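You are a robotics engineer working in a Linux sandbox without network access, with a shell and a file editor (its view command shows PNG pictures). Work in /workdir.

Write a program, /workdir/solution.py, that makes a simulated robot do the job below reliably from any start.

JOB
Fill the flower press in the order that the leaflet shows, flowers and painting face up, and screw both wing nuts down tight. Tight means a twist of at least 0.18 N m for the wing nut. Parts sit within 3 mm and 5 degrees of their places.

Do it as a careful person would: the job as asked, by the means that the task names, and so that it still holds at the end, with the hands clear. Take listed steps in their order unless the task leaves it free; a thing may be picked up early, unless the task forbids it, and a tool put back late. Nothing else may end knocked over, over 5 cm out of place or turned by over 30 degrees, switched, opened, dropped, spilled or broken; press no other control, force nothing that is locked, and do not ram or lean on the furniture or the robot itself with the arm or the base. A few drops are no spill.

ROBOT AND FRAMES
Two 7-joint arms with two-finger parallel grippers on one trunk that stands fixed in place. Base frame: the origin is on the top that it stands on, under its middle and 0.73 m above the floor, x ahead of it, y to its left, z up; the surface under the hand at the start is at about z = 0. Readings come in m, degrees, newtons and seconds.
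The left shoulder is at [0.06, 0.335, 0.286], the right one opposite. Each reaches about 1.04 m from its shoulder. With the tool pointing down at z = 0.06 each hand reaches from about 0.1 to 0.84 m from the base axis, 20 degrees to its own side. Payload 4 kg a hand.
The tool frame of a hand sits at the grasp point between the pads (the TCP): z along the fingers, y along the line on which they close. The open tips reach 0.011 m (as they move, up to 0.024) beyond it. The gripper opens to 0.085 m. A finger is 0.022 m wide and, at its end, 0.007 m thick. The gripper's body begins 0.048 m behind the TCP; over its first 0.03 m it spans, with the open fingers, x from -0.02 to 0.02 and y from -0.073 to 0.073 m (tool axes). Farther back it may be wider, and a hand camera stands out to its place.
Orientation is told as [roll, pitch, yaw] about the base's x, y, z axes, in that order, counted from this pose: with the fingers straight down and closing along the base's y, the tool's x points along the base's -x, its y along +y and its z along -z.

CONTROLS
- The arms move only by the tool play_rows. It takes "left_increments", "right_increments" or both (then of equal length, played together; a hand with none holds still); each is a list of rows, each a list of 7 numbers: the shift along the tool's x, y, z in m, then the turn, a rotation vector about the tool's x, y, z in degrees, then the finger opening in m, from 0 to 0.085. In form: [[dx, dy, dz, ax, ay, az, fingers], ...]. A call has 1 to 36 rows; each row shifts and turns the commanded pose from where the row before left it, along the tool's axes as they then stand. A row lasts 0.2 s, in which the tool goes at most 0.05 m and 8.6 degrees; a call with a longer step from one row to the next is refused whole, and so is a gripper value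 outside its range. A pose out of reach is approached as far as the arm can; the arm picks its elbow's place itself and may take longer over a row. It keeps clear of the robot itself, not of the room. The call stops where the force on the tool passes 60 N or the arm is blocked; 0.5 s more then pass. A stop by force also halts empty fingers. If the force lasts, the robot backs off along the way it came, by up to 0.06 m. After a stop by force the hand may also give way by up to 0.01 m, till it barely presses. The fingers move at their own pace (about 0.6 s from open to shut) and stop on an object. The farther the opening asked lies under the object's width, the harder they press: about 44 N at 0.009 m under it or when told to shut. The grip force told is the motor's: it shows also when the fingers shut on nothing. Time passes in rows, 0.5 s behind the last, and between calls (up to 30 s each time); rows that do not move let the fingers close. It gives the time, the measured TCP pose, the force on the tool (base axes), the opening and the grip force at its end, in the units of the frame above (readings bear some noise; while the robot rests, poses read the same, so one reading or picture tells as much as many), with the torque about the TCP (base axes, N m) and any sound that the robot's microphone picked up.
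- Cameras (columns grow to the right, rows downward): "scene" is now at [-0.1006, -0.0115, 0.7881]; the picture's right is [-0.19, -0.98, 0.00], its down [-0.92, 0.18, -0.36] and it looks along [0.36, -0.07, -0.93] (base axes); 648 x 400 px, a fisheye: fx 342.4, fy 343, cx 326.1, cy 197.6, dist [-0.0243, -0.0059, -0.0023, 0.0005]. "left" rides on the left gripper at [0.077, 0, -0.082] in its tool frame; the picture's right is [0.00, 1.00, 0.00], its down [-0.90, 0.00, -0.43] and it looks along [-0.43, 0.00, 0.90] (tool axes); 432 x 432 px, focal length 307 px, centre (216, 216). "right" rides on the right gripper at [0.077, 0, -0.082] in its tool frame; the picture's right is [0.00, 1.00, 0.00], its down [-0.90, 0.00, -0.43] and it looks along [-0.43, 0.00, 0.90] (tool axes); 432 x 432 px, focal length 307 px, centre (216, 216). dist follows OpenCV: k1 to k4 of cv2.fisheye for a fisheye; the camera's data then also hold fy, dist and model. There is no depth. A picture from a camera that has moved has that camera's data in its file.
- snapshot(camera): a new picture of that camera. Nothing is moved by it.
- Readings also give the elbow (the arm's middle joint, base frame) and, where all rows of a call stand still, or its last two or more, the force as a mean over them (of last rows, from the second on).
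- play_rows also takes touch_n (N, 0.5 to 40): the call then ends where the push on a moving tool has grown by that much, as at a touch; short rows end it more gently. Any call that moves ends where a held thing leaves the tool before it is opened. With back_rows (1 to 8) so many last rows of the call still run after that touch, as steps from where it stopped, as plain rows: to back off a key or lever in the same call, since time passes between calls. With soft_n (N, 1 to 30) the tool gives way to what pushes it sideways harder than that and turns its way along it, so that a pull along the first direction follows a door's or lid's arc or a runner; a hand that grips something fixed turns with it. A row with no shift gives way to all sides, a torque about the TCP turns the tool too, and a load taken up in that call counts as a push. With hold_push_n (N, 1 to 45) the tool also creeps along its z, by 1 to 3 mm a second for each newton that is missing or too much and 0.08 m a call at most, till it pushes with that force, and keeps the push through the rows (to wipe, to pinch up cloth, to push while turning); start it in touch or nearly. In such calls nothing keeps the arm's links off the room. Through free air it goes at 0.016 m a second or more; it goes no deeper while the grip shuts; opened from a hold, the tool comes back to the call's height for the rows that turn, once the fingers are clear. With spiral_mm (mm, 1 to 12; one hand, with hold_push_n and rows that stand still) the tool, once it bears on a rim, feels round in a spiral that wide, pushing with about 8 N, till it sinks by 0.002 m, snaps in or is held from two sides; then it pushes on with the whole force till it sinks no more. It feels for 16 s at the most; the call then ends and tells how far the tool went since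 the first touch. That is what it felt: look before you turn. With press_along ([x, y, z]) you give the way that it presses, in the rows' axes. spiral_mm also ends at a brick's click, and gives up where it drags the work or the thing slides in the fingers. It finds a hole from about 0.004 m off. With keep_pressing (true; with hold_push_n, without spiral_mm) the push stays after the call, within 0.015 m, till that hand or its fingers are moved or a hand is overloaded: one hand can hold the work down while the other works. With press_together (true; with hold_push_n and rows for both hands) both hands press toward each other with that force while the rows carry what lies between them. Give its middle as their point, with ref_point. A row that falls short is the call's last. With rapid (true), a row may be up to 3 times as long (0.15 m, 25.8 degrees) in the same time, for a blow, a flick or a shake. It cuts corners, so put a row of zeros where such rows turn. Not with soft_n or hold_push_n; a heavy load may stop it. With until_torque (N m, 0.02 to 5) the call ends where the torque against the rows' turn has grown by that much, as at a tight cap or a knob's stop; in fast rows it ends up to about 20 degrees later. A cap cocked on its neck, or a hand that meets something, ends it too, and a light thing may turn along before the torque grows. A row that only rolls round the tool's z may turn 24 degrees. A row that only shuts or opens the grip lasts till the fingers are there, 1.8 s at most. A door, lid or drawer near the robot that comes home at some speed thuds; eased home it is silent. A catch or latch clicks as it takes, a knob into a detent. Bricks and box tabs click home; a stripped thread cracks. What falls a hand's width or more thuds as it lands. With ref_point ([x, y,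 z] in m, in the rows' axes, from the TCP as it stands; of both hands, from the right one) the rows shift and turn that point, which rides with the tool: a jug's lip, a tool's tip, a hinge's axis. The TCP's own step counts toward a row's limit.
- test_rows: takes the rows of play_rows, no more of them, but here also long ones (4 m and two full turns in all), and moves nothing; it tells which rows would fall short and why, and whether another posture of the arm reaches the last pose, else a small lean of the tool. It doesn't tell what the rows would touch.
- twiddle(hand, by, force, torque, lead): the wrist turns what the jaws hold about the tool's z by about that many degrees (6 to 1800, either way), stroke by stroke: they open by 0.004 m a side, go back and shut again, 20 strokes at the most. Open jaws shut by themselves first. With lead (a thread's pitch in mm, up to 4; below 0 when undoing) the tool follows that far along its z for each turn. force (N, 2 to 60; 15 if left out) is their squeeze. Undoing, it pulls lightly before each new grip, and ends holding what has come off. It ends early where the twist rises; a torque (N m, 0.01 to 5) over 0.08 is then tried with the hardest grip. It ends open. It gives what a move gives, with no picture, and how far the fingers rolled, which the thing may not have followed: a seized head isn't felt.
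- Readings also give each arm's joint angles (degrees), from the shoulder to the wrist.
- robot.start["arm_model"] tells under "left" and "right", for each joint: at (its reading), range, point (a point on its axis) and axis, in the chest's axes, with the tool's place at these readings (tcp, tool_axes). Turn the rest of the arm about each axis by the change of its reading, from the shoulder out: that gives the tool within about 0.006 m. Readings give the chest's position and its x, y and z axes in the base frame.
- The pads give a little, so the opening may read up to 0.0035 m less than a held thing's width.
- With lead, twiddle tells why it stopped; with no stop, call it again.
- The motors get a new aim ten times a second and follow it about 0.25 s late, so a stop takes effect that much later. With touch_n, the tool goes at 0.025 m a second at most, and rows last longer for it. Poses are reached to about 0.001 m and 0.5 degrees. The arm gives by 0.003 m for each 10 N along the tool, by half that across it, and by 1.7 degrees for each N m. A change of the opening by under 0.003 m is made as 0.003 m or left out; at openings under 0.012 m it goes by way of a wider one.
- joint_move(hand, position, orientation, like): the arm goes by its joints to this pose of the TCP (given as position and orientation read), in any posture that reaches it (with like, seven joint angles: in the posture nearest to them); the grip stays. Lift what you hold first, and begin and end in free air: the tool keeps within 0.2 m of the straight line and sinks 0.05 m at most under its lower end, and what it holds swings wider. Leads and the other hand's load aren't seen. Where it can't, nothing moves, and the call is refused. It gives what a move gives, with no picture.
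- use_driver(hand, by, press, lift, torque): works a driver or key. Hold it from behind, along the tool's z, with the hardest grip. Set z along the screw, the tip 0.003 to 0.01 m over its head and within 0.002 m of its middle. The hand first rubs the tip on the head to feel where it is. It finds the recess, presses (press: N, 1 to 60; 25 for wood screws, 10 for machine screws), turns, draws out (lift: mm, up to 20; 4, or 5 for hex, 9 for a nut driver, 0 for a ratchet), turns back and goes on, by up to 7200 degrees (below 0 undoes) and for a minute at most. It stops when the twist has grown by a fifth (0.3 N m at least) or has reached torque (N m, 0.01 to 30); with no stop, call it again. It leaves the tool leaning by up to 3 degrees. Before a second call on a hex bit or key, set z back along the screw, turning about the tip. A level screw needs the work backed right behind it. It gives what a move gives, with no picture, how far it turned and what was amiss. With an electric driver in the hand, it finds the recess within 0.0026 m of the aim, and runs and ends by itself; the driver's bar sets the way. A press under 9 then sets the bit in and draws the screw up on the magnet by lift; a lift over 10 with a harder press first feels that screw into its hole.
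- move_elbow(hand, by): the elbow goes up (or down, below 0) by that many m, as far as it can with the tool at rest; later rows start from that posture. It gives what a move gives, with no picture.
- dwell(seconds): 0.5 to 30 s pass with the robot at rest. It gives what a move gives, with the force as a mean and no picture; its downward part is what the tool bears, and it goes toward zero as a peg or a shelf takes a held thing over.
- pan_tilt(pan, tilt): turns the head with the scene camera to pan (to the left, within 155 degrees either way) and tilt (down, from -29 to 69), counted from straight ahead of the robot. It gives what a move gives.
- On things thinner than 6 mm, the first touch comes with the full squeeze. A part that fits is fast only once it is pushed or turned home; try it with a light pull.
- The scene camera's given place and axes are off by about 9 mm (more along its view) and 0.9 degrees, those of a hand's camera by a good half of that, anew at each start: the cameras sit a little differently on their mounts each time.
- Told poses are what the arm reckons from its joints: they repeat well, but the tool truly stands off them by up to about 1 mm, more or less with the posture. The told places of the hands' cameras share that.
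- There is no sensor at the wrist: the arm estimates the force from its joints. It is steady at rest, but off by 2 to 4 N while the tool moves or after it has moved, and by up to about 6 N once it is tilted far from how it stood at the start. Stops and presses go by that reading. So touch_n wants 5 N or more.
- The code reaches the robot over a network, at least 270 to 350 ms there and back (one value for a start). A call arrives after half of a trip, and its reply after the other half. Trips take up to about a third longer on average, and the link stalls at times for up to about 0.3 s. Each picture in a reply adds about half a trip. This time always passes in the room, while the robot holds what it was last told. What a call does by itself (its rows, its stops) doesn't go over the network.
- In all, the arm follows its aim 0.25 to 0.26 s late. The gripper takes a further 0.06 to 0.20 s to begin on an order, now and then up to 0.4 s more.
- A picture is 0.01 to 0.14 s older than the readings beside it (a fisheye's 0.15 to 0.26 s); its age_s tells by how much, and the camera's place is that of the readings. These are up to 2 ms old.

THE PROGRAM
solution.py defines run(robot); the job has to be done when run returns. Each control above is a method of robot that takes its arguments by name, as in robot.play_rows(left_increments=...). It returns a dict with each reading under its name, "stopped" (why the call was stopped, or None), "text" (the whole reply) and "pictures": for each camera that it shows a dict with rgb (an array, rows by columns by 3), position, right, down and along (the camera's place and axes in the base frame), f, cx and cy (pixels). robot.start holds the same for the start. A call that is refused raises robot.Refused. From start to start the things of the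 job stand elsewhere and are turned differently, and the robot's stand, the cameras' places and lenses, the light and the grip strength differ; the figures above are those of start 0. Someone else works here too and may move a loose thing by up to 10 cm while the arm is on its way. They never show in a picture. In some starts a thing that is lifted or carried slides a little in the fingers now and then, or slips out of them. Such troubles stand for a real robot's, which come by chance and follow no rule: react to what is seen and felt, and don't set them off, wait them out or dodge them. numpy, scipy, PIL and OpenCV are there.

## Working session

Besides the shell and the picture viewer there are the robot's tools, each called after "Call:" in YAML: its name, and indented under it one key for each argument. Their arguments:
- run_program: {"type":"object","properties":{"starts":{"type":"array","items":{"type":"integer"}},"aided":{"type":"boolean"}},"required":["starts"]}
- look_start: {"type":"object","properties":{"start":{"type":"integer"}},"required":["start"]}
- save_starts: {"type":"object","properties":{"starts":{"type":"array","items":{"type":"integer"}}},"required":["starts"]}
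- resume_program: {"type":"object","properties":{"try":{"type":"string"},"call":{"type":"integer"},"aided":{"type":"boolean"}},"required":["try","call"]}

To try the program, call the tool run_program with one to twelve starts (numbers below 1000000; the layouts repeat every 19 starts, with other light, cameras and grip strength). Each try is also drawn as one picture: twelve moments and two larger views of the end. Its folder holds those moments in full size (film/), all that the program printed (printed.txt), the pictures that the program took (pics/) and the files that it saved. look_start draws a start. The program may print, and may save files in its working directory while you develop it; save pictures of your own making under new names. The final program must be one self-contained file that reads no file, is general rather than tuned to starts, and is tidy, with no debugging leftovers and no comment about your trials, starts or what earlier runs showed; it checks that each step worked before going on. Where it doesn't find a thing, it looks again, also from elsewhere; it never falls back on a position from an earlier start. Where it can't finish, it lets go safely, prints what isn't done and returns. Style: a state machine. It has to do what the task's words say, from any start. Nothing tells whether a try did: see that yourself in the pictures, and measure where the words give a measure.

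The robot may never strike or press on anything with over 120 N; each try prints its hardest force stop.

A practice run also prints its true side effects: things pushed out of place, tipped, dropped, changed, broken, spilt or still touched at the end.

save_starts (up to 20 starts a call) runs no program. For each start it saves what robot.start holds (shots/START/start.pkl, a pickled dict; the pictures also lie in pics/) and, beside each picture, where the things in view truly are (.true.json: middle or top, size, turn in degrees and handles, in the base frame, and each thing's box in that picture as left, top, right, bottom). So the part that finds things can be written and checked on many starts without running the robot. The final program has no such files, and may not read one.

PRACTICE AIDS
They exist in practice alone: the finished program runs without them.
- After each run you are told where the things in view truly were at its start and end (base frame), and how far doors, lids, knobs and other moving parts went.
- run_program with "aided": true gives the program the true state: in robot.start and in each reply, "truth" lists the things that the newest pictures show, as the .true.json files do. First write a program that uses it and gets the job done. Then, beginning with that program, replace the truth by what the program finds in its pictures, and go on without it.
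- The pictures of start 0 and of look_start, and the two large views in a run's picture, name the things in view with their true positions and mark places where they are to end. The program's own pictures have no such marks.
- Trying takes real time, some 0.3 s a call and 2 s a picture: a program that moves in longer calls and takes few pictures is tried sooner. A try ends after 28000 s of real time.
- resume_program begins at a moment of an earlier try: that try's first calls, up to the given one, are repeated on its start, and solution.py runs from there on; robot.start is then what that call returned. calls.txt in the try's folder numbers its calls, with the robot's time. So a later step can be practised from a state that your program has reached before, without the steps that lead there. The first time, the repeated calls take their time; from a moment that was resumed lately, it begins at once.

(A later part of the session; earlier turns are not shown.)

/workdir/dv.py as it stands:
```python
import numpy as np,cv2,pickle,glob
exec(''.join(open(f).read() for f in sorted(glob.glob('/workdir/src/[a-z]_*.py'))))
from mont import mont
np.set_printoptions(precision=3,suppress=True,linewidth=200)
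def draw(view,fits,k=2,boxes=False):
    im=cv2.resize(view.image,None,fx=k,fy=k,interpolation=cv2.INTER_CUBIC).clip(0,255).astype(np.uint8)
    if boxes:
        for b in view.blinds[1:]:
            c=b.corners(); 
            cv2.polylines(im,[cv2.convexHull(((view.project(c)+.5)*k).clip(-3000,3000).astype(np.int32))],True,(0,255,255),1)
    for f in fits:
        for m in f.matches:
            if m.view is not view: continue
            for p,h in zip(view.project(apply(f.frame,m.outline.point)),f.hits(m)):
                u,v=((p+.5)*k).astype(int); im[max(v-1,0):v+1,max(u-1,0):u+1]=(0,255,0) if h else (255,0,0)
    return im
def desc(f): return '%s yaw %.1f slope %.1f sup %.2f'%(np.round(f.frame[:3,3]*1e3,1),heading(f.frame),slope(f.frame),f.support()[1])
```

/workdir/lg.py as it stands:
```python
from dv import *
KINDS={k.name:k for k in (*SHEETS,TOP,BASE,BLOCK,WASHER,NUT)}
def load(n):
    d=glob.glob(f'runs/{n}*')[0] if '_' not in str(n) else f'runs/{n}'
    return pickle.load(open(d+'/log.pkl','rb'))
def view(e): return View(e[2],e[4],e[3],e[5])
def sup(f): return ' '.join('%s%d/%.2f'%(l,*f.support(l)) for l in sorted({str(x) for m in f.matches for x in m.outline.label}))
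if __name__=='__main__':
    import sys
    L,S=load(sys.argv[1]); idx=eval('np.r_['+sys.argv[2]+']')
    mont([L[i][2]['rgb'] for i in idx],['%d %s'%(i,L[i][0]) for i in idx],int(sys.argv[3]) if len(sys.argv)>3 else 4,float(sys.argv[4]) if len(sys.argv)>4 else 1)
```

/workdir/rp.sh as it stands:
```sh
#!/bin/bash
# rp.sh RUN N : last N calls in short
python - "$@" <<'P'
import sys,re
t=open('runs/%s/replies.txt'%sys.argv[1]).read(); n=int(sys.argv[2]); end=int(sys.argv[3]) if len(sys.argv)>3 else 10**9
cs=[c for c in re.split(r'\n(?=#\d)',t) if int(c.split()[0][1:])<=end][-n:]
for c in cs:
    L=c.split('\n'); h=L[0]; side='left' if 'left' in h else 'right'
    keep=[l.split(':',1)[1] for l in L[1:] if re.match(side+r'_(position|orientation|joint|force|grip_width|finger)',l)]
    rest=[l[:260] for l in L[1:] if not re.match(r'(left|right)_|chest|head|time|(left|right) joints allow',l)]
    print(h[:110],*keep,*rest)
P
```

Call:
run_program:
  starts: [65,52,66,68,69,70,72,74]

```text
start 65: the program ran to its end; ended at 1575 s after 780 calls; force stops 0; side effects: none; picture: runs/046_start65/film.png
truly, at the start (base frame, m): flower press base middle [0.279, -0.013, 0.034], turned 10.0 degrees; daisy blotter middle [0.27, 0.2, 0.018], turned 5.0 degrees; corrugated pad middle [0.32, -0.254, 0.018], turned -3.0 degrees; fern blotter middle [0.256, 0.359, 0.018], turned 5.0 degrees; corrugated pad middle [0.315, -0.334, 0.018], turned -3.0 degrees; pansy blotter middle [0.277, 0.12, 0.018], turned 5.0 degrees; corrugated pad middle [0.311, -0.414, 0.018], turned -3.0 degrees; poppy blotter middle [0.263, 0.28, 0.018], turned 5.0 degrees; corrugated pad middle [0.306, -0.494, 0.018], turned -3.0 degrees; painted top board middle [0.435,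 -0.064, 0.006], turned 97.0 degrees; steel washer middle [0.435, 0.166, 0.022], turned 109.0 degrees; steel washer middle [0.481, -0.262, 0.022], turned 72.0 degrees; wing nut middle [0.416, 0.222, 0.03], turned 109.0 degrees; wing nut middle [0.463, -0.319, 0.03], turned 72.0 degrees; peg block middle [0.472, -0.291, 0.013], turned -108.0 degrees; peg block middle [0.426, 0.194, 0.013], turned -71.0 degrees
truly, at the end (base frame, m): flower press base middle [0.276, -0.014, 0.034], turned 3.0 degrees; painted top board middle [0.276, -0.014, 0.049], turned 4.0 degrees; steel washer middle [0.338, -0.01, 0.056], turned 85.0 degrees; steel washer middle [0.214, -0.018, 0.056], turned 70.0 degrees; wing nut middle [0.338, -0.011, 0.065], turned -165.0 degrees; rim ring middle [0.363, -0.675, 0.007], turned -90.0 degrees; picture card middle [0.348, -0.82, 0.055], turned -90.0 degrees; picture card middle [0.398, -0.82, 0.055], turned -90.0 degrees; teal painting smock middle [0.499, 0.783, 0.024], its own corners (two of the hem, then the upper outer ends) [[0.512, 0.879, 0.005], [0.587, 0.697, 0.003], [0.523, 0.74, 0.008], [0.444, 0.777, 0.003]], the middle of its top edge [0.565, 0.807, 0.001], 20% lying open; picture card middle [0.348, -0.9, 0.055], turned -90.0 degrees; card rack middle [0.373, -0.86, 0.015], turned -90.0 degrees; picture card middle [0.398, -0.9, 0.055], turned -90.0 degrees; drying rest middle [0.313, -0.374, 0.008], turned -93.0 degrees; peg block middle [0.472, -0.292, 0.013], turned -108.0 degrees
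The press is filled and both wing nuts are tight.

start 52: the program ran to its end; ended at 1734 s after 851 calls; force stops 0; side effects: none; picture: runs/046_start52/film.png
truly, at the start (base frame, m): flower press base middle [0.177, -0.181, 0.034], turned 170.0 degrees; daisy blotter middle [0.203, 0.093, 0.018], turned -22.0 degrees; corrugated pad middle [0.307, -0.349, 0.018], turned -4.0 degrees; fern blotter middle [0.262, 0.241, 0.018], turned -22.0 degrees; corrugated pad middle [0.301, -0.428, 0.018], turned -4.0 degrees; pansy blotter middle [0.173, 0.019, 0.018], turned -22.0 degrees; corrugated pad middle [0.295, -0.508, 0.018], turned -4.0 degrees; poppy blotter middle [0.232, 0.167, 0.018], turned -22.0 degrees; corrugated pad middle [0.289, -0.588, 0.018], turned -4.0 degrees; painted top board middle [0.417, -0.126, 0.006], turned -14.0 degrees; steel washer middle [0.492, 0.02, 0.022], turned 64.0 degrees; steel washer middle [0.446, -0.248, 0.022], turned 91.0 degrees; wing nut middle [0.518, 0.074, 0.03], turned 64.0 degrees; wing nut middle [0.447, -0.308, 0.03], turned 91.0 degrees; peg block middle [0.505, 0.047, 0.013], turned -116.0 degrees; drying rest middle [0.298, -0.468, 0.008], turned -94.0 degrees
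truly, at the end (base frame, m): flower press base middle [0.181, -0.182, 0.034], turned 170.0 degrees; painted top board middle [0.182, -0.182, 0.049], turned 171.0 degrees; steel washer middle [0.242, -0.193, 0.056], turned 103.0 degrees; steel washer middle [0.121, -0.171, 0.056], turned -17.0 degrees; wing nut middle [0.242, -0.193, 0.065], turned 158.0 degrees; wing nut middle [0.12, -0.171, 0.066], turned 108.0 degrees; teal painting smock middle [0.499, 0.683, 0.024], its own corners (two of the hem, then the upper outer ends) [[0.512, 0.779, 0.005], [0.587, 0.597, 0.003], [0.523, 0.64, 0.008], [0.444, 0.678, 0.003]], the middle of its top edge [0.564, 0.707, 0.001], 20% lying open; drying rest middle [0.298, -0.468, 0.008], turned -94.0 degrees; rim ring middle [0.363, -0.775, 0.007], turned -90.0 degrees; picture card middle [0.348, -0.92, 0.055], turned -90.0 degrees; picture card middle [0.398, -0.92, 0.055], turned -90.0 degrees; spindle knob middle [0.263, -0.94, 0.012], turned 90.0 degrees; card rack middle [0.373, -0.96, 0.015], turned -90.0 degrees; picture card middle [0.348, -1.0, 0.055], turned -90.0 degrees; picture card middle [0.398, -1.0, 0.055], turned -90.0 degrees; peg block middle [0.447, -0.278, 0.013], turned -89.0 degrees
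take: a finger has met something beside the top board
plan_turning: no arm can turn the nut
slide_press: the left arm doesn't reach its goal
The press is filled and both wing nuts are tight.

start 66: the program ran to its end; ended at 716 s after 416 calls; force stops 0; side effects: none; picture: runs/046_start66/film.png
truly, at the start (base frame, m): flower press base middle [0.343, -0.173, 0.034], turned 91.0 degrees; daisy blotter middle [0.212, 0.068, 0.018], turned 18.0 degrees; corrugated pad middle [0.204, -0.305, 0.018], turned 16.0 degrees; fern blotter middle [0.163, 0.22, 0.018], turned 18.0 degrees; corrugated pad middle [0.226, -0.382, 0.018], turned 16.0 degrees; pansy blotter middle [0.237, -0.008, 0.018], turned 18.0 degrees; corrugated pad middle [0.247, -0.459, 0.018], turned 16.0 degrees; poppy blotter middle [0.187, 0.144, 0.018], turned 18.0 degrees; corrugated pad middle [0.269, -0.536, 0.018], turned 16.0 degrees; painted top board middle [0.447, -0.232, 0.006], turned 95.0 degrees; steel washer middle [0.414, -0.041, 0.022], turned 76.0 degrees; steel washer middle [0.415, -0.439, 0.022], turned 92.0 degrees; wing nut middle [0.429, 0.017, 0.03], turned 76.0 degrees; wing nut middle [0.417, -0.499, 0.03], turned 92.0 degrees; peg block middle [0.421, -0.012, 0.013], turned -104.0 degrees; leaflet middle [0.619, -0.226, 0.133], turned -93.0 degrees
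truly, at the end (base frame, m): flower press base middle [0.342, -0.173, 0.034], turned 91.0 degrees; daisy blotter middle [0.342, -0.173, 0.017], turned 91.0 degrees; corrugated pad middle [0.342, -0.174, 0.041], turned -89.0 degrees; fern blotter middle [0.341, -0.174, 0.024], turned 91.0 degrees; corrugated pad middle [0.343, -0.174, 0.028], turned -89.0 degrees; corrugated pad middle [0.341, -0.173, 0.034], turned 91.0 degrees; poppy blotter middle [0.342, -0.172, 0.038], turned 91.0 degrees; corrugated pad middle [0.343, -0.173, 0.021], turned 91.0 degrees; painted top board middle [0.341, -0.173, 0.049], turned 91.0 degrees; wing nut middle [0.418, -0.499, 0.03], turned 92.0 degrees; teal painting smock middle [0.499, 0.683, 0.024], its own corners (two of the hem, then the upper outer ends) [[0.512, 0.779, 0.005], [0.587, 0.597, 0.003], [0.523, 0.64, 0.008], [0.444, 0.678, 0.003]], the middle of its top edge [0.564, 0.707, 0.001], 20% lying open; rim ring middle [0.363, -0.775, 0.007], turned -90.0 degrees; peg block middle [0.416, -0.469, 0.013], turned -88.0 degrees; drying rest middle [0.237, -0.42, 0.008], turned -74.0 degrees; picture card middle [0.348, -0.92, 0.055], turned -90.0 degrees; picture card middle [0.398, -0.92, 0.055], turned -90.0 degrees
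thread: the washer has met a bolt's tip
thread: the washer has met a bolt's tip
thread: the washer has met a bolt's tip
carry_ring: the bolt can't be looked at
carry_ring: the bolt can't be looked at
carry_ring: the bolt can't be looked at
carry_ring: the bolt can't be looked at
Not done: washer, wing nut, wing nut

start 68: the program ran to its end; ended at 1564 s after 803 calls; force stops 0; side effects: none; picture: runs/046_start68/film.png
truly, at the start (base frame, m): flower press base middle [0.312, -0.003, 0.034], turned -15.0 degrees; daisy blotter middle [0.244, 0.208, 0.018], turned -25.0 degrees; corrugated pad middle [0.222, -0.162, 0.018], turned 21.0 degrees; fern blotter middle [0.312, 0.352, 0.018], turned -25.0 degrees; corrugated pad middle [0.251, -0.236, 0.018], turned 21.0 degrees; pansy blotter middle [0.209, 0.135, 0.018], turned -25.0 degrees; corrugated pad middle [0.279, -0.311, 0.018], turned 21.0 degrees; poppy blotter middle [0.278, 0.28, 0.018], turned -25.0 degrees; corrugated pad middle [0.308, -0.386, 0.018], turned 21.0 degrees; painted top board middle [0.467, 0.067, 0.006], turned -81.0 degrees; steel washer middle [0.48, 0.205, 0.022], turned 79.0 degrees; steel washer middle [0.437, -0.231, 0.022], turned 65.0 degrees; wing nut middle [0.491, 0.264, 0.03], turned 79.0 degrees; wing nut middle [0.411, -0.286, 0.03], turned 65.0 degrees; peg block middle [0.424, -0.258, 0.013], turned -115.0 degrees; peg block middle [0.486, 0.234, 0.013], turned -101.0 degrees
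truly, at the end (base frame, m): flower press base middle [0.312, -0.004, 0.034], turned -24.0 degrees; daisy blotter middle [0.313, -0.003, 0.017], turned 156.0 degrees; corrugated pad middle [0.313, -0.003, 0.021], turned -24.0 degrees; painted top board middle [0.312, -0.003, 0.049], turned 157.0 degrees; steel washer middle [0.368, -0.029, 0.056], turned 49.0 degrees; wing nut middle [0.369, -0.029, 0.065], turned 162.0 degrees; picture card middle [0.348, -0.72, 0.055], turned -90.0 degrees; picture card middle [0.398, -0.72, 0.055], turned -90.0 degrees; rim ring middle [0.363, -0.575, 0.007], turned -90.0 degrees; picture card middle [0.348, -0.8, 0.055], turned -90.0 degrees; picture card middle [0.398, -0.8, 0.055], turned -90.0 degrees; spindle knob middle [0.263, -0.74, 0.012], turned 90.0 degrees; card rack middle [0.373, -0.76, 0.015], turned -90.0 degrees; teal painting smock middle [0.499, 0.883, 0.024], its own corners (two of the hem, then the upper outer ends) [[0.512, 0.979, 0.005], [0.587, 0.797, 0.003], [0.523, 0.84, 0.008], [0.444, 0.877, 0.003]], the middle of its top edge [0.565, 0.907, 0.001], 20% lying open; zoetrope foot middle [0.313, -0.95, 0.041], turned -90.0 degrees; drying rest middle [0.265, -0.274, 0.008], turned -69.0 degrees
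The press is filled and both wing nuts are tight.

start 69: the program ran to its end; ended at 2769 s after 1264 calls; force stops 0; side effects: none; picture: runs/046_start69/film.png
truly, at the start (base frame, m): flower press base middle [0.241, -0.015, 0.034], turned 17.0 degrees; daisy blotter middle [0.245, 0.186, 0.018], turned 0.0 degrees; corrugated pad middle [0.315, -0.179, 0.018], turned 1.0 degrees; fern blotter middle [0.244, 0.346, 0.018], turned 0.0 degrees; corrugated pad middle [0.317, -0.259, 0.018], turned 1.0 degrees; pansy blotter middle [0.245, 0.106, 0.018], turned 0.0 degrees; corrugated pad middle [0.318, -0.339, 0.018], turned 1.0 degrees; poppy blotter middle [0.244, 0.266, 0.018], turned 0.0 degrees; corrugated pad middle [0.32, -0.419, 0.018], turned 1.0 degrees; painted top board middle [0.434, -0.058, 0.006], turned 163.0 degrees; steel washer middle [0.374, 0.148, 0.022], turned 80.0 degrees; steel washer middle [0.454, -0.292, 0.022], turned 116.0 degrees; wing nut middle [0.385, 0.207, 0.03], turned 80.0 degrees; wing nut middle [0.48, -0.346, 0.03], turned 116.0 degrees; leaflet middle [0.638, -0.096, 0.133], turned -89.0 degrees; peg block middle [0.379, 0.178, 0.013], turned -100.0 degrees
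truly, at the end (base frame, m): flower press base middle [0.238, -0.017, 0.034], turned 15.0 degrees; daisy blotter middle [0.238, -0.018, 0.017], turned 15.0 degrees; fern blotter middle [0.238, -0.018, 0.024], turned 15.0 degrees; corrugated pad middle [0.237, -0.018, 0.035], turned -165.0 degrees; pansy blotter middle [0.239, -0.017, 0.031], turned 15.0 degrees; corrugated pad middle [0.238, -0.017, 0.028], turned -165.0 degrees; poppy blotter middle [0.237, -0.017, 0.038], turned 15.0 degrees; corrugated pad middle [0.238, -0.018, 0.021], turned 15.0 degrees; painted top board middle [0.238, -0.017, 0.049], turned 16.0 degrees; steel washer middle [0.178, -0.034, 0.056], turned 158.0 degrees; wing nut middle [0.178, -0.033, 0.065], turned 135.0 degrees; wing nut middle [0.212, -0.081, 0.007], turned 79.0 degrees; rim ring middle [0.363, -0.675, 0.007], turned -90.0 degrees; picture card middle [0.348, -0.82, 0.055], turned -90.0 degrees; picture card middle [0.398, -0.82, 0.055], turned -90.0 degrees; teal painting smock middle [0.499, 0.783, 0.024], its own corners (two of the hem, then the upper outer ends) [[0.512, 0.879, 0.005], [0.587, 0.697, 0.003], [0.523, 0.74, 0.008], [0.444, 0.778, 0.003]], the middle of its top edge [0.564, 0.807, 0.001], 20% lying open
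carry_ring: the part has slipped out of the fingers
find_part: the wing nut isn't found
find_part: the wing nut isn't found
find_part: the wing nut isn't found
find_part: the wing nut isn't found
find_part: the wing nut isn't found
find_part: the wing nut isn't found
find_part: the wing nut isn't found
Not done: wing nut

start 70: the program ran to its end; ended at 1548 s after 795 calls; force stops 0; side effects: none; picture: runs/046_start70/film.png
truly, at the start (base frame, m): flower press base middle [0.395, -0.015, 0.034], turned 155.0 degrees; daisy blotter middle [0.317, 0.178, 0.018], turned 0.0 degrees; corrugated pad middle [0.29, -0.226, 0.018], turned 1.0 degrees; fern blotter middle [0.316, 0.338, 0.018], turned 0.0 degrees; corrugated pad middle [0.291, -0.306, 0.018], turned 1.0 degrees; pansy blotter middle [0.318, 0.098, 0.018], turned 0.0 degrees; corrugated pad middle [0.293, -0.386, 0.018], turned 1.0 degrees; poppy blotter middle [0.316, 0.258, 0.018], turned 0.0 degrees; corrugated pad middle [0.294, -0.466, 0.018], turned 1.0 degrees; painted top board middle [0.205, -0.095, 0.006], turned -123.0 degrees; steel washer middle [0.463, 0.111, 0.022], turned 103.0 degrees; steel washer middle [0.414, -0.146, 0.022], turned 85.0 degrees; wing nut middle [0.45, 0.17, 0.03], turned 103.0 degrees; wing nut middle [0.408, -0.205, 0.03], turned 85.0 degrees; peg block middle [0.411, -0.176, 0.013], turned -95.0 degrees; leaflet middle [0.615, -0.031, 0.133], turned -88.0 degrees
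truly, at the end (base frame, m): flower press base middle [0.394, -0.016, 0.034], turned 148.0 degrees; daisy blotter middle [0.394, -0.016, 0.017], turned 147.0 degrees; fern blotter middle [0.393, -0.015, 0.024], turned 147.0 degrees; corrugated pad middle [0.394, -0.015, 0.035], turned -33.0 degrees; pansy blotter middle [0.394, -0.016, 0.031], turned 147.0 degrees; corrugated pad middle [0.393, -0.015, 0.028], turned -33.0 degrees; poppy blotter middle [0.394, -0.016, 0.038], turned 148.0 degrees; corrugated pad middle [0.393, -0.015, 0.021], turned 147.0 degrees; painted top board middle [0.394, -0.015, 0.049], turned 148.0 degrees; steel washer middle [0.446, -0.049, 0.056], turned 140.0 degrees; wing nut middle [0.446, -0.049, 0.065], turned -116.0 degrees; rim ring middle [0.363, -0.675, 0.007], turned -90.0 degrees; picture card middle [0.348, -0.82, 0.055], turned -90.0 degrees; picture card middle [0.398, -0.82, 0.055], turned -90.0 degrees; teal painting smock middle [0.499, 0.783, 0.024], its own corners (two of the hem, then the upper outer ends) [[0.512, 0.879, 0.005], [0.587, 0.697, 0.003], [0.523, 0.74, 0.008], [0.444, 0.778, 0.003]], the middle of its top edge [0.564, 0.807, 0.001], 20% lying open; picture card middle [0.348, -0.9, 0.055], turned -90.0 degrees
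The press is filled and both wing nuts are tight.

start 72: the program ran to its end; ended at 1524 s after 783 calls; force stops 0; side effects: none; picture: runs/046_start72/film.png
truly, at the start (base frame, m): flower press base middle [0.23, 0.019, 0.034], turned 139.0 degrees; daisy blotter middle [0.234, 0.273, 0.018], turned 16.0 degrees; corrugated pad middle [0.215, -0.165, 0.018], turned 17.0 degrees; fern blotter middle [0.191, 0.427, 0.018], turned 16.0 degrees; corrugated pad middle [0.238, -0.241, 0.018], turned 17.0 degrees; pansy blotter middle [0.255, 0.196, 0.018], turned 16.0 degrees; corrugated pad middle [0.262, -0.318, 0.018], turned 17.0 degrees; poppy blotter middle [0.212, 0.35, 0.018], turned 16.0 degrees; corrugated pad middle [0.285, -0.394, 0.018], turned 17.0 degrees; painted top board middle [0.427, 0.006, 0.006], turned -121.0 degrees; steel washer middle [0.437, -0.224, 0.022], turned 88.0 degrees; wing nut middle [0.383, 0.223, 0.03], turned 91.0 degrees; wing nut middle [0.435, -0.284, 0.03], turned 88.0 degrees; leaflet middle [0.633, -0.014, 0.133], turned -91.0 degrees; peg block middle [0.436, -0.254, 0.013], turned -92.0 degrees; peg block middle [0.383, 0.193, 0.013], turned -89.0 degrees
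truly, at the end (base frame, m): flower press base middle [0.223, 0.018, 0.034], turned 128.0 degrees; painted top board middle [0.223, 0.018, 0.049], turned -51.0 degrees; steel washer middle [0.261, -0.031, 0.056], turned 71.0 degrees; steel washer middle [0.184, 0.066, 0.056], turned 122.0 degrees; wing nut middle [0.261, -0.03, 0.065], turned -165.0 degrees; wing nut middle [0.184, 0.067, 0.065], turned -84.0 degrees; picture card middle [0.348, -0.72, 0.055], turned -90.0 degrees; picture card middle [0.398, -0.72, 0.055], turned -90.0 degrees; rim ring middle [0.363, -0.575, 0.007], turned -90.0 degrees; picture card middle [0.348, -0.8, 0.055], turned -90.0 degrees; spindle knob middle [0.263, -0.74, 0.012], turned 90.0 degrees; picture card middle [0.398, -0.8, 0.055], turned -90.0 degrees; card rack middle [0.373, -0.76, 0.015], turned -90.0 degrees; teal painting smock middle [0.499, 0.883, 0.024], its own corners (two of the hem, then the upper outer ends) [[0.512, 0.979, 0.005], [0.587, 0.797, 0.003], [0.523, 0.84, 0.008], [0.444, 0.878, 0.003]], the middle of its top edge [0.564, 0.907, 0.001], 20% lying open; zoetrope foot middle [0.313, -0.95, 0.041], turned -90.0 degrees; drying rest middle [0.223, 0.312, 0.008], turned -74.0 degrees
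The press is filled and both wing nuts are tight.

start 74: the program ran to its end; ended at 1568 s after 792 calls; force stops 0; side effects: none; picture: runs/046_start74/film.png
truly, at the start (base frame, m): flower press base middle [0.301, 0.05, 0.034], turned -76.0 degrees; daisy blotter middle [0.281, 0.296, 0.018], turned -22.0 degrees; corrugated pad middle [0.332, -0.105, 0.018], turned 0.0 degrees; fern blotter middle [0.342, 0.444, 0.018], turned -22.0 degrees; corrugated pad middle [0.333, -0.185, 0.018], turned 0.0 degrees; pansy blotter middle [0.25, 0.222, 0.018], turned -22.0 degrees; corrugated pad middle [0.333, -0.265, 0.018], turned 0.0 degrees; poppy blotter middle [0.311, 0.37, 0.018], turned -22.0 degrees; corrugated pad middle [0.334, -0.345, 0.018], turned 0.0 degrees; painted top board middle [0.133, -0.194, 0.006], turned 90.0 degrees; steel washer middle [0.446, 0.246, 0.022], turned 87.0 degrees; steel washer middle [0.449, -0.144, 0.022], turned 94.0 degrees; wing nut middle [0.449, 0.306, 0.03], turned 87.0 degrees; wing nut middle [0.454, -0.203, 0.03], turned 94.0 degrees; leaflet middle [0.615, 0.017, 0.133], turned -90.0 degrees; peg block middle [0.451, -0.174, 0.013], turned -86.0 degrees
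truly, at the end (base frame, m): flower press base middle [0.296, 0.051, 0.034], turned -91.0 degrees; corrugated pad middle [0.296, 0.05, 0.021], turned -91.0 degrees; painted top board middle [0.297, 0.052, 0.049], turned -90.0 degrees; steel washer middle [0.295, -0.012, 0.056], turned 53.0 degrees; steel washer middle [0.296, 0.113, 0.056], turned 127.0 degrees; wing nut middle [0.295, -0.011, 0.065], turned 156.0 degrees; wing nut middle [0.297, 0.113, 0.065], turned -92.0 degrees; picture card middle [0.348, -0.72, 0.055], turned -90.0 degrees; picture card middle [0.398, -0.72, 0.055], turned -90.0 degrees; rim ring middle [0.363, -0.575, 0.007], turned -90.0 degrees; picture card middle [0.348, -0.8, 0.055], turned -90.0 degrees; spindle knob middle [0.263, -0.74, 0.012], turned 90.0 degrees; card rack middle [0.373, -0.76, 0.015], turned -90.0 degrees; drying rest middle [0.296, 0.333, 0.008], turned -112.0 degrees; teal painting smock middle [0.499, 0.883, 0.024], its own corners (two of the hem, then the upper outer ends) [[0.512, 0.979, 0.005], [0.587, 0.797, 0.003], [0.523, 0.84, 0.008], [0.444, 0.877, 0.003]], the middle of its top edge [0.565, 0.907, 0.001], 20% lying open; zoetrope foot middle [0.313, -0.95, 0.041], turned -90.0 degrees
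The press is filled and both wing nuts are tight.
```

```bash
cd /workdir; grep -n -B7 -A3 '!!!' runs/046_start66/notes.txt | cut -c1-170 | head -70; ./rp.sh 046_start66 80 | grep -v "snapshot" | cut -c1-210 | head -60
```

```text
104-633 c363 check_room [111:111] [ 342.  -171.8   16.4] y90.6 s0.0
105-640 c366 find_part [111:112] 
106-640 c367 plan [112:112] washer [413.5 -40.1  23.1] y-0.0 s0.0 right pitch 8 cost 0.6
107-649 c369 approach [112:113] [413.8 -40.3  28.4] y-0.0 s0.9
108-659 c374 take [113:114] w 0.0218 f 19.1 hold [ 0.3 -0.1 12.6] y-179.8 s7.9
109-664 c379 carry_ring [114:116] [ 341.6 -172.1   15.9] y90.7 s0.0 hold [ 1.3 -0.4 13.4] y-179.7 s4.1
110-669 c383 line_up [116:118] hold [ 0.6 -0.1 13.6] y-179.7 s2.5 bore24/0.58 rim21/0.57
111:!!! thread: Trouble("the washer has met a bolt's tip")
112-671 c385 thread [118:119] hold [ 0.6 -0.2 13.6] y-179.7 s2.4 bore24/0.54 rim21/0.76
113-673 c386 recover [119:119] 
114-673 c386 go_on [119:119] 
115-678 c391 carry_ring [119:121] [ 341.6 -172.1   15.8] y90.7 s0.0 hold [-1.  -0.3 13.8] y-179.7 s0.7
116-681 c393 line_up [121:122] hold [-1.2 -0.3 13.9] y-179.7 s1.2 bore24/1.00 rim21/0.62
117:!!! thread: Trouble("the washer has met a bolt's tip")
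118-683 c395 thread [122:123] hold [-1.4 -0.4 14. ] y-179.7 s1.7 bore24/0.92 rim21/0.43
119-685 c396 recover [123:123] 
120-685 c396 go_on [123:123] 
121-690 c401 carry_ring [123:125] [ 341.7 -171.9   16. ] y90.7 s0.0 hold [-2.2 -0.3 14. ] y-179.7 s3.7
122-693 c403 line_up [125:126] hold [-2.4 -0.3 14. ] y-179.7 s4.5 bore24/1.00 rim21/0.81
123:!!! thread: Trouble("the washer has met a bolt's tip")
124-695 c405 thread [126:127] hold [-2.9 -0.2 14.1] y-179.7 s5.3 bore24/1.00 rim21/0.81
125-697 c406 recover [127:127] 
126-697 c406 go_on [127:127] 
127:!!! carry_ring: Trouble("the bolt can't be looked at")
128-697 c406 carry_ring [127:127] [ 341.7 -171.9   16. ] y90.7 s0.0 hold [-2.9 -0.2 14.1] y-179.7 s5.3
129-698 c407 recover [127:127] 
130-698 c407 go_on [127:127] 
131:!!! carry_ring: Trouble("the bolt can't be looked at")
132-698 c407 carry_ring [127:127] [ 341.7 -171.9   16. ] y90.7 s0.0 hold [-2.9 -0.2 14.1] y-179.7 s5.3
133-700 c408 recover [127:127] 
134-700 c408 go_on [127:127] 
135:!!! carry_ring: Trouble("the bolt can't be looked at")
136-700 c408 carry_ring [127:127] [ 341.7 -171.9   16. ] y90.7 s0.0 hold [-2.9 -0.2 14.1] y-179.7 s5.3
137-701 c409 recover [127:127] 
138-701 c409 go_on [127:127] 
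139:!!! carry_ring: Trouble("the bolt can't be looked at")
140-701 c409 carry_ring [127:127] [ 341.7 -171.9   16. ] y90.7 s0.0 hold [-2.9 -0.2 14.1] y-179.7 s5.3
141-702 c410 recover [127:127] 
142-702 c410 go_on [127:127] 
#299 carry test_rows {'right_increments': 13} every row is in reach
#300 carry play_rows {'right_increments': 19}  [0.2751, -0.2586, 0.1453]  [0.0, 28.0, -88.6]  [-0.1, 2.4, -1.0]  0.05  18.9  [-38.3, 13.3, -22.5, 140.2, -33.8, 41.5, 135.8]
#302 carry play_rows {'right_increments': 7}  [0.4435, -0.2394, 0.1202]  [0.1, 28.1, -88.6]  [0.4, 2.6, -0.8]  0.05  19.0  [-21.6, 31.6, -18.4, 114.5, -27.9, 42.3, 118.8]
#304 line_up play_rows {'right_increments': 7}  [0.3435, -0.1836, 0.0902]  [0.4, 28.1, -88.3]  [-0.3, 2.3, -0.5]  0.05  19.0  [-21.8, 30.1, -28.6, 134.7, -40.8, 22.1, 126.8]
#306 line_up play_rows {'right_increments': 5}  [0.343, -0.1836, 0.0897]  [0.4, 28.1, -88.4]  [-0.5, 2.5, -0.1]  0.05  18.8  [-21.9, 30.3, -28.8, 134.8, -40.8, 21.8, 126.8]
#308 thread play_rows {'right_increments': 4, 'touch_n': 6.0}  [0.3433, -0.1833, 0.0779]  [0.4, 28.1, -88.3]  [-0.4, 1.8, -0.1]  0.05  18.9  [-22.5, 32.9, -29.9, 135.2, -41.6, 18.9, 128.4]
#310 lay_down play_rows {'right_increments': 4, 'touch_n': 6.0}  [0.343, -0.1833, 0.0639]  [0.4, 28.1, -88.3]  [0.2, 2.5, -0.5]  0.05  18.5  [-23.5, 36.3, -31.5, 135.7, -42.3, 15.1, 130.1]
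#311 lay_down play_rows {'right_increments': 2}  [0.343, -0.1834, 0.0639]  [0.4, 28.1, -88.3]  [0.2, 2.5, -1.0]  0.064  0.0  [-23.4, 36.3, -31.5, 135.7, -42.3, 15.1, 130.1]
#312 lay_down play_rows {'right_increments': 5}  [0.3426, -0.1843, 0.1539]  [0.6, 28.2, -88.4]  [0.4, 2.8, 0.1]  0.064  0.1  [-21.9, 17.9, -26.3, 130.9, -35.3, 36.9, 117.5]
#314 find_part test_rows {'right_increments': 5} every row is in reach
#315 find_part play_rows {'right_increments': 7}  [0.4298, -0.2978, 0.1632]  [0.1, 24.1, -104.8]  [-0.4, 1.5, -0.4]  0.0851  0.1  [-25.8, 20.5, -13.7, 118.7, -28.4, 44.0, 109.2]
#317 plan test_rows {'right_increments': 20} every row is in reach
#318 approach play_rows {'right_increments': 5}  [0.4499, -0.2659, 0.1149]  [0.0, 27.9, -85.5]  [0.2, 2.9, 0.0]  0.0699  0.0  [-24.4, 33.8, -18.3, 111.2, -24.2, 45.6, 121.4]
#320 take play_rows {'right_increments': 6}  [0.4494, -0.2661, 0.0436]  [0.1, 28.3, -85.0]  [0.2, 2.1, 0.2]  0.0699  0.1  [-25.4, 43.6, -19.7, 113.3, -24.7, 34.9, 126.6]
#321 take play_rows {'right_increments': 6, 'touch_n': 6.0}  [0.4502, -0.2662, 0.023]  [0.1, 28.3, -85.0]  [0.1, 2.0, 0.9]  0.0699  0.0  [-25.6, 46.6, -20.0, 113.3, -24.6, 32.1, 127.6]
#322 take play_rows {'right_increments': 2}  [0.4503, -0.2663, 0.0231]  [0.1, 28.3, -85.0]  [0.3, 2.1, 1.1]  0.0559  16.9  [-25.6, 46.6, -20.1, 113.3, -24.6, 32.1, 127.6]
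#323 take play_rows {'right_increments': 4}  [0.4502, -0.2663, 0.0313]  [0.2, 28.2, -85.0]  [-0.6, 3.0, -1.7]  0.0559  17.5  [-24.7, 45.1, -18.7, 113.4, -26.2, 33.5, 128.6]
#324 carry test_rows {'right_increments': 4} every row is in reach
#325 carry test_rows {'right_increments': 8} every row is in reach
#326 carry play_rows {'right_increments': 6}  [0.4448, -0.2498, 0.1288]  [0.2, 27.9, -88.4]  [0.6, 2.8, -1.3]  0.0559  17.0  [-23.5, 30.8, -19.1, 113.6, -26.4, 44.1, 118.3]
#328 carry play_rows {'right_increments': 8}  [0.2749, -0.2687, 0.1529]  [0.2, 27.9, -88.4]  [0.6, 2.2, -0.7]  0.0559  17.4  [-40.1, 12.0, -21.7, 139.2, -32.1, 44.3, 136.1]
#330 line_up play_rows {'right_increments': 6}  [0.3411, -0.2078, 0.0952]  [0.4, 28.7, -88.9]  [0.4, 2.9, -0.6]  0.0559  17.6  [-25.6, 28.7, -26.1, 135.0, -40.7, 25.7, 131.1]
#332 line_up play_rows {'right_increments': 5}  [0.3413, -0.2079, 0.0948]  [0.3, 28.2, -89.0]  [0.2, 3.4, -1.2]  0.0559  17.1  [-24.8, 28.5, -25.8, 134.9, -40.2, 25.6, 130.2]
#334 thread play_rows {'right_increments': 5, 'touch_n': 6.0}  [0.3414, -0.2077, 0.076]  [0.3, 28.2, -89.0]  [0.1, 2.9, -0.4]  0.0559  17.2  [-25.8, 32.7, -27.5, 135.7, -41.7, 20.9, 132.9]
#336 lay_down play_rows {'right_increments': 3, 'touch_n': 6.0}  [0.3416, -0.2078, 0.0684]  [0.3, 28.2, -89.0]  [0.4, 2.5, 0.0]  0.0559  17.3  [-26.2, 34.4, -28.3, 135.9, -42.3, 18.9, 133.9]
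#337 lay_down play_rows {'right_increments': 2}  [0.3417, -0.2079, 0.0685]  [0.3, 28.2, -89.0]  [0.3, 2.3, 0.6]  0.0703  0.0  [-26.2, 34.4, -28.3, 136.0, -42.3, 18.9, 133.9]
#338 lay_down play_rows {'right_increments': 5}  [0.3411, -0.2083, 0.1581]  [0.4, 28.1, -89.0]  [-0.9, 1.6, -1.0]  0.0703  0.1  [-24.7, 16.7, -23.6, 130.8, -34.5, 40.4, 120.7]
#340 find_part test_rows {'right_increments': 11} every row is in reach
#341 find_part play_rows {'right_increments': 11}  [0.3693, -0.5132, 0.1625]  [-0.1, 24.0, -140.2]  [0.1, 3.1, -1.3]  0.0851  0.1  [-52.1, 18.7, -0.9, 120.8, -33.8, 46.2, 115.9]
#343 plan test_rows {'right_increments': 29} every row is in reach
#344 approach play_rows {'right_increments': 20}  [0.4161, -0.3744, 0.1158]  [-0.1, 7.9, 89.9]  [-0.3, 1.5, -0.2]  0.0377  0.1  [46.0, 37.5, 68.3, 121.2, -38.2, 47.1, -45.9]
#346 take play_rows {'right_increments': 6}  [0.4136, -0.4389, 0.0572]  [-0.1, 7.9, 90.0]  [-0.4, 2.2, -1.4]  0.0377  0.0  [27.9, 42.5, 56.8, 123.6, -48.8, 37.2, -28.9]
#347 take play_rows {'right_increments': 6, 'touch_n': 6.0}  [0.4142, -0.4387, 0.0369]  [-0.1, 7.9, 90.0]  [1.3, 2.1, 0.1]  0.0377  0.0  [25.5, 44.5, 53.0, 124.1, -52.5, 34.2, -26.4]
#349 take play_rows {'right_increments': 2}  [0.4145, -0.4387, 0.0376]  [-0.2, 7.9, 89.9]  [0.4, 2.5, 2.8]  0.0229  18.4  [25.5, 44.4, 53.1, 124.1, -52.4, 34.3, -26.5]
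#350 take play_rows {'right_increments': 4}  [0.414, -0.4385, 0.0447]  [-0.2, 7.9, 89.9]  [-0.5, 2.2, -0.8]  0.0229  18.7  [26.4, 43.6, 54.3, 124.0, -51.0, 35.2, -27.5]
#351 carry_ring test_rows {'right_increments': 19} every row is in reach
#352 carry_ring play_rows {'right_increments': 13}  [0.2608, -0.2062, 0.1168]  [0.2, 7.9, 120.5]  [0.8, 2.5, -0.7]  0.0229  18.4  [100.2, 25.8, 78.2, 140.3, -29.8, 37.0, -58.5]
#354 carry_ring play_rows {'right_increments': 6}  [0.3566, -0.1516, 0.1185]  [-0.3, 7.9, 120.5]  [-0.2, 2.5, -0.6]  0.0229  18.4  [84.5, 35.5, 67.4, 122.4, -35.2, 46.4, -55.9]
#356 line_up play_rows {'right_increments': 6}  [0.3429, -0.2341, 0.0864]  [0.1, 8.0, 120.6]  [0.1, 2.5, 0.3]  0.0229  18.4  [71.6, 32.7, 61.9, 133.9, -39.8, 33.6, -39.4]
#358 thread play_rows {'right_increments': 3, 'touch_n': 6.0}  [0.343, -0.2339, 0.0811]  [0.1, 8.0, 120.6]  [0.0, 3.1, 0.5]  0.0229  18.6  [70.5, 33.2, 60.5, 134.1, -41.1, 32.6, -38.6]
#360 lay_down play_rows {'right_increments': 2, 'touch_n': 6.0}  [0.3431, -0.2339, 0.0812]  [0.1, 8.0, 120.7]  [0.1, 3.1, 0.5]  0.0229  18.8  [70.5, 33.2, 60.5, 134.1, -41.1, 32.6, -38.6]
#361 lay_down play_rows {'right_increments': 2}  [0.3431, -0.2338, 0.0812]  [0.1, 8.0, 120.6]  [0.0, 3.0, 0.6]  0.0366  0.1  [70.5, 33.2, 60.5, 134.1, -41.1, 32.6, -38.6]
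#362 lay_down play_rows {'right_increments': 5}  [0.3434, -0.2339, 0.1709]  [0.1, 8.0, 120.6]  [0.1, 3.0, -0.8]  0.0366  0.2  [88.8, 24.5, 82.2, 126.9, -22.6, 48.6, -52.4]
#364 find_part test_rows {'right_increments': 9} every row is in reach
#365 find_part play_rows {'right_increments': 10}  [0.3632, 0.0132, 0.1633]  [-0.2, 24.0, 161.6]  [0.0, 2.0, -0.9]  0.0851  0.0  [106.3, 41.5, 66.8, 107.0, -22.0, 45.3, -53.3]
#367 plan test_rows {'right_increments': 22} every row is in reach
#368 approach play_rows {'right_increments': 29}  [0.479, -0.0406, 0.115]  [-0.1, 8.1, -0.1]  [-0.6, 1.6, 0.1]  0.0377  0.2  [24.4, 43.5, -13.5, 80.8, 5.3, 63.4, 142.4]
#370 take play_rows {'right_increments': 6}  [0.4144, -0.041, 0.063]  [0.8, 7.6, 0.4]  [-1.2, 2.0, -0.9]  0.0377  0.0  [26.2, 42.4, -14.9, 96.4, 6.4, 48.0, 138.0]
#371 take play_rows {'right_increments': 13, 'touch_n': 6.0}  [0.4143, -0.041, 0.0397]  [0.8, 7.6, 0.4]  [0.5, 2.0, 0.3]  0.0377  0.1  [27.1, 44.6, -13.4, 97.2, 6.0, 44.8, 138.6]
#373 take play_rows {'right_increments': 2}  [0.4144, -0.0409, 0.0399]  [0.8, 7.6, 0.4]  [0.5, 2.0, 0.1]  0.0218  19.4  [27.1, 44.6, -13.4, 97.2, 6.0, 44.8, 138.6]
#374 take play_rows {'right_increments': 4}  [0.4152, -0.041, 0.0475]  [0.8, 7.6, 0.4]  [-0.5, 1.9, -0.8]  0.0218  19.1  [26.9, 43.9, -13.7, 96.8, 5.9, 45.9, 138.7]
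#375 carry_ring test_rows {'right_increments': 12} every row is in reach
#376 carry_ring play_rows {'right_increments': 5}  [0.4069, -0.0537, 0.1175]  [0.0, 7.7, 0.8]  [0.0, 2.4, 0.0]  0.0218  18.9  [25.1, 36.2, -15.9, 95.9, 5.5, 55.4, 138.9]
#378 carry_ring play_rows {'right_increments': 6}  [0.4072, -0.1648, 0.1179]  [-0.3, 7.8, 0.7]  [-0.5, 2.7, 0.4]  0.0218  19.1  [12.4, 30.6, -15.2, 106.5, 5.9, 51.1, 150.7]
#380 line_up play_rows {'right_increments': 6}  [0.3422, -0.1112, 0.0859]  [0.8, 4.2, 1.2]  [0.1, 1.8, 1.0]  0.0218  17.9  [24.4, 29.4, -14.4, 117.7, 6.5, 36.8, 138.8]
#382 line_up play_rows {'right_increments': 5}  [0.3422, -0.111, 0.0857]  [0.8, 3.5, 1.2]  [-0.8, 1.6, -0.5]  0.0211  16.8  [24.9, 29.0, -14.1, 118.3, 7.0, 36.0, 138.0]
#384 thread play_rows {'right_increments': 3, 'touch_n': 6.0}  [0.3426, -0.1108, 0.0856]  [0.8, 3.5, 1.2]  [-0.6, 2.6, 0.1]  0.0211  17.0  [24.8, 29.1, -14.2, 118.3, 7.1, 36.0, 137.9] stopped in row 3 (right ha
#386 recover play_rows {'right_increments': 2}  [0.342, -0.1109, 0.1504]  [0.8, 3.4, 1.2]  [0.1, 1.6, -0.4]  0.0211  16.6  [22.2, 21.6, -17.2, 113.9, 4.8, 47.8, 139.5]
#387 carry_ring test_rows {'right_increments': 14} every row is in reach
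#388 carry_ring play_rows {'right_increments': 5}  [0.4153, -0.1639, 0.1185]  [0.5, 2.3, 1.0]  [0.2, 1.7, -0.2]  0.0211  16.7  [14.1, 28.0, -13.3, 110.3, 6.8, 44.5, 150.1]
```

```bash
cd /workdir; grep -n -B12 -A10 'slipped' runs/046_start69/notes.txt | cut -c1-170 | head -70; echo; grep -n -B5 -A7 '!!!' runs/046_start52/notes.txt | cut -c1-170; grep -n "top board" -A4 runs/046_start65/notes.txt | cut -c1-170
```

```text
107-597 c321 approach [95:96] [375.3 148.7  23.2] y-0.0 s0.0
108-606 c326 take [96:97] w 0.0224 f 17.0 hold [ 0.4 -0.1 14.1] y179.7 s8.1
109-612 c331 carry_ring [97:99] [242.4 -15.2  16.2] y17.1 s0.0 hold [ 0.3 -0.5 14.1] y179.7 s8.2
110-620 c337 line_up [99:102] hold [ 0.2 -0.5 14.1] y179.7 s8.0 bore24/0.75 rim24/0.88
111-622 c339 thread [102:103] hold [ 0.2 -0.4 14.1] y179.7 s8.2 bore24/0.79 rim25/0.92
112-627 c342 lay_down [103:103] 
113-627 c343 check_place [103:104] bore6/0.67 rim36/0.97
114-627 c343 check_room [104:104] [242.4 -15.2  16.2] y17.1 s0.0
115-641 c348 find_part [104:105] 
116-641 c349 plan [105:105] wing nut [ 481.1 -344.7   29. ] y24.0 s0.0 right pitch 8 cost 0.9
117-647 c351 approach [105:106] [ 481.5 -344.5   29. ] y27.0 s0.0
118-656 c356 take [106:107] w 0.0323 f 20.9 hold [-3.5 -0.1 13.8] y-0.1 s7.7
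119:!!! carry_ring: Lost('the part has slipped out of the fingers')
120-661 c358 carry_ring [107:107] [242.4 -15.2  16.2] y17.1 s0.0 hold [-3.5 -0.1 13.8] y-0.1 s7.7
121-664 c360 recover [107:107] 
122-666 c363 survey_press [107:108] [241.4 -14.2  14.9] y17.0 s0.0
123-666 c363 go_on [108:108] 
124-666 c363 check_room [108:108] [241.4 -14.2  14.9] y17.0 s0.0
125-707 c381 find_part [108:114] 
126-716 c384 plan [114:114] wing nut [384.8 207.9  29. ] y-12.0 s0.0 left pitch 8 cost 0.8
127-721 c387 approach [114:115] [385.3 207.4  29. ] y-9.0 s0.0
128-730 c392 take [115:116] w 0.0323 f 20.9 hold [-3.8 -0.3 13.3] y-0.1 s7.9
129-737 c397 carry_ring [116:118] [241.1 -15.2  15.8] y17.1 s0.0 hold [-3.2  0.4 13.4] y-0.1 s7.1

83-521 c271 check_place [76:77] end+12/1.00 side+47/1.00 side-47/0.96
84-521 c271 check_room [77:77] [ 176.7 -182.    16.1] y169.6 s0.0
85-525 c274 find_part [77:78] 
86-532 c277 plan [78:78] top board [ 417.  -126.5   10.9] y-14.2 s0.0 left pitch 8 cost 0.9
87-538 c279 approach [78:79] [ 417.1 -126.3   10.6] y-14.2 s0.2
88:!!! take: Trouble('a finger has met something beside the top board')
89-543 c281 take [79:79] w 0.0700 f 0.3 hold [-2.7  0.  11.1] y-0.0 s8.0
90-546 c283 recover [79:79] 
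91-546 c283 go_on [79:79] 
92-546 c283 check_room [79:79] [ 176.7 -182.    16.1] y169.6 s0.0
93-549 c286 find_part [79:80] 
94-549 c287 plan [80:80] top board [378.3 -59.4  10.4] y-15.9 s0.1 left pitch 8 cost 0.8
95-553 c289 approach [80:81] [378.3 -59.8  10.5] y-15.8 s0.1
--
193-1172 c588 approach [144:145] [517.2  74.2  29. ] y-27.0 s0.0
194-1181 c593 take [145:146] w 0.0323 f 18.2 hold [-3.2  0.3 13.8] y-0.1 s7.9
195-1187 c598 carry_ring [146:148] [ 179.7 -184.1   15.7] y167.8 s0.0 hold [-2.9  0.2 13.9] y-0.1 s7.3
196-1193 c602 line_up [148:150] hold [-2.8  0.2 14. ] y-0.1 s7.0 bore24/0.83 rim26/1.00
197-1199 c606 set_nut [150:151] dz -0.9 hold [-2.8  0.5 14.1] y-0.1 s6.8 bore24/0.54 rim26/0.92
198:!!! plan_turning: Cramped('no arm can turn the nut')
199-1199 c606 plan_turning [151:151] ?AttributeError("'NoneType' object has no attribute 'arm'")
200-1203 c608 recover [151:151] 
201-1203 c608 go_on [151:151] 
202-1203 c608 check_room [151:151] [ 179.7 -184.1   15.7] y167.8 s0.0
203-1209 c615 plan_slide [151:153] [ 180.9 -182.4   16. ] y168.0 s0.0 -> [ 330. -150.   16.] y130.0 s0.0 left pitch 8
204:!!! slide_press: Trouble("the left arm doesn't reach its goal")
205-1232 c623 slide_press [153:154] [ 330.7 -150.9   16. ] y130.4 s0.0
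206-1236 c625 recover [154:154] 
207-1236 c625 go_on [154:154] 
208-1236 c625 check_room [154:154] [ 330.7 -150.9   16. ] y130.4 s0.0
209-1257 c630 plan_turning [154:154] right span 195 j7 -56
210-1264 c633 inspect_nut [154:156] [ 326.2 -147.6   16. ] y132.6 s0.0 gap 6.5
211-1276 c638 steady_press [156:156] [ 0.31 -0.05  0.05 80.   50.   -0.  ]
86:485 c266 plan [78:78] top board [435.2 -63.9  11.2] y96.8 s0.0 left pitch 8 cost 1.5
87-490 c268 approach [78:79] [435.6 -64.2  10.6] y96.9 s0.0
88-499 c272 take [79:79] w 0.0559 f 18.2 hold [ 2.7  0.  11.1] y-180.0 s8.0
89-507 c278 carry [79:81] [280.  -12.8  15.4] y10.1 s0.0 hold [ 2.6 -0.1 11.2] y180.0 s8.1
90-510 c280 line_up [81:82] hold [ 2.6 -0.1 11.3] y180.0 s8.2 end-17/1.00 hole-24/1.00 side+36/1.00 side-36/1.00
```

```bash
cd /workdir; grep -H -i "slipped\|Slipped" runs/*/notes.txt | cut -c1-120; ls runs | wc -l; for r in runs/*; do n=$(grep -c " take " $r/notes.txt 2>/dev/null); echo -n "${r#runs/}:$n "; done; echo; ls x*.py; python lg.py 046_start69 106:114 4 1; cp v/m.png v/m69.png;  python lg.py 046_start66 111:120 5 0.9
```

```text
runs/027_start10/notes.txt:!!! line_up: Slipped('the part has slipped out of the fingers')
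runs/032_start6/notes.txt:!!! carry: Lost('the part has slipped out of the fingers')
runs/033_start1/notes.txt:!!! carry_ring: Lost('the part has slipped out of the fingers')
runs/033_start6/notes.txt:!!! carry_ring: Lost('the part has slipped out of the fingers')
runs/040_start6/notes.txt:!!! carry: Lost('the part has slipped out of the fingers')
runs/040_start6/notes.txt:!!! put_back: Lost('the part has slipped out of the fingers')
runs/041_start16/notes.txt:!!! recover: Lost('the part has slipped out of the fingers')
runs/042_start2/notes.txt:!!! carry: Lost('the part has slipped out of the fingers')
runs/046_start69/notes.txt:!!! carry_ring: Lost('the part has slipped out of the fingers')
108
002_start0: 003_start0: 004_start0: 005_start13: 005_start15: 005_start8: 006_start19: 006_start20: 006_start21: 006_start22: 006_start23: 006_start24: 007_start8:2 008_start1:0 008_start10:0 008_start8:4 009_start1:0 010_start1: 011_start1:2 011_start8:2 012_start1:1 012_start8:6 013_start1:2 013_start8:10 014_start8:2 015_start8:3 016_start8:0 017_start8:0 018_start8:0 019_start8:0 020_start8:0 021_start8:0 022_start8:0 023_start8:0 024_start8:0 025_start8:0 026_start8:1 027_start1:8 027_start10:11 027_start14:14 027_start16:13 027_start18:0 027_start8:13 028_start0:0 028_start14:0 028_start18:0 028_start3: 028_start5:0 028_start9:0 029_start10: 029_start3: 030_start1: 030_start10: 030_start3:0 031_start1: 031_start16:0 031_start4:0 031_start6: 032_start1:12 032_start10:13 032_start6:10 033_start1:12 033_start10:13 033_start6:18 034_start6:0 035_start6:0 036_start6: 037_start6: 038_start6:0 039_start6:0 040_start1:10 040_start10:12 040_start6:13 041_start0:13 041_start1:10 041_start10: 041_start16:14 041_start3:13 041_start6:13 042_start1:10 042_start10:13 042_start16:13 042_start2:14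 043_start39:13 043_start41:13 043_start42:0 043_start43:13 043_start45:13 043_start52:0 043_start54:13 043_start56:13 044_start1:1 045_start42:13 045_start52:17 045_start57:13 045_start58:13 045_start60:13 045_start65:15 045_start67:13 045_start73:13 046_start52:14 046_start65:13 046_start66:11 046_start68:13 046_start69:13 046_start70:13 046_start72:13 046_start74:13 
x1.py
x10.py
x11.py
x12.py
x2.py
x3.py
x4.py
x5.py
x6.py
x6h.py
x7.py
x8.py
x9.py
```

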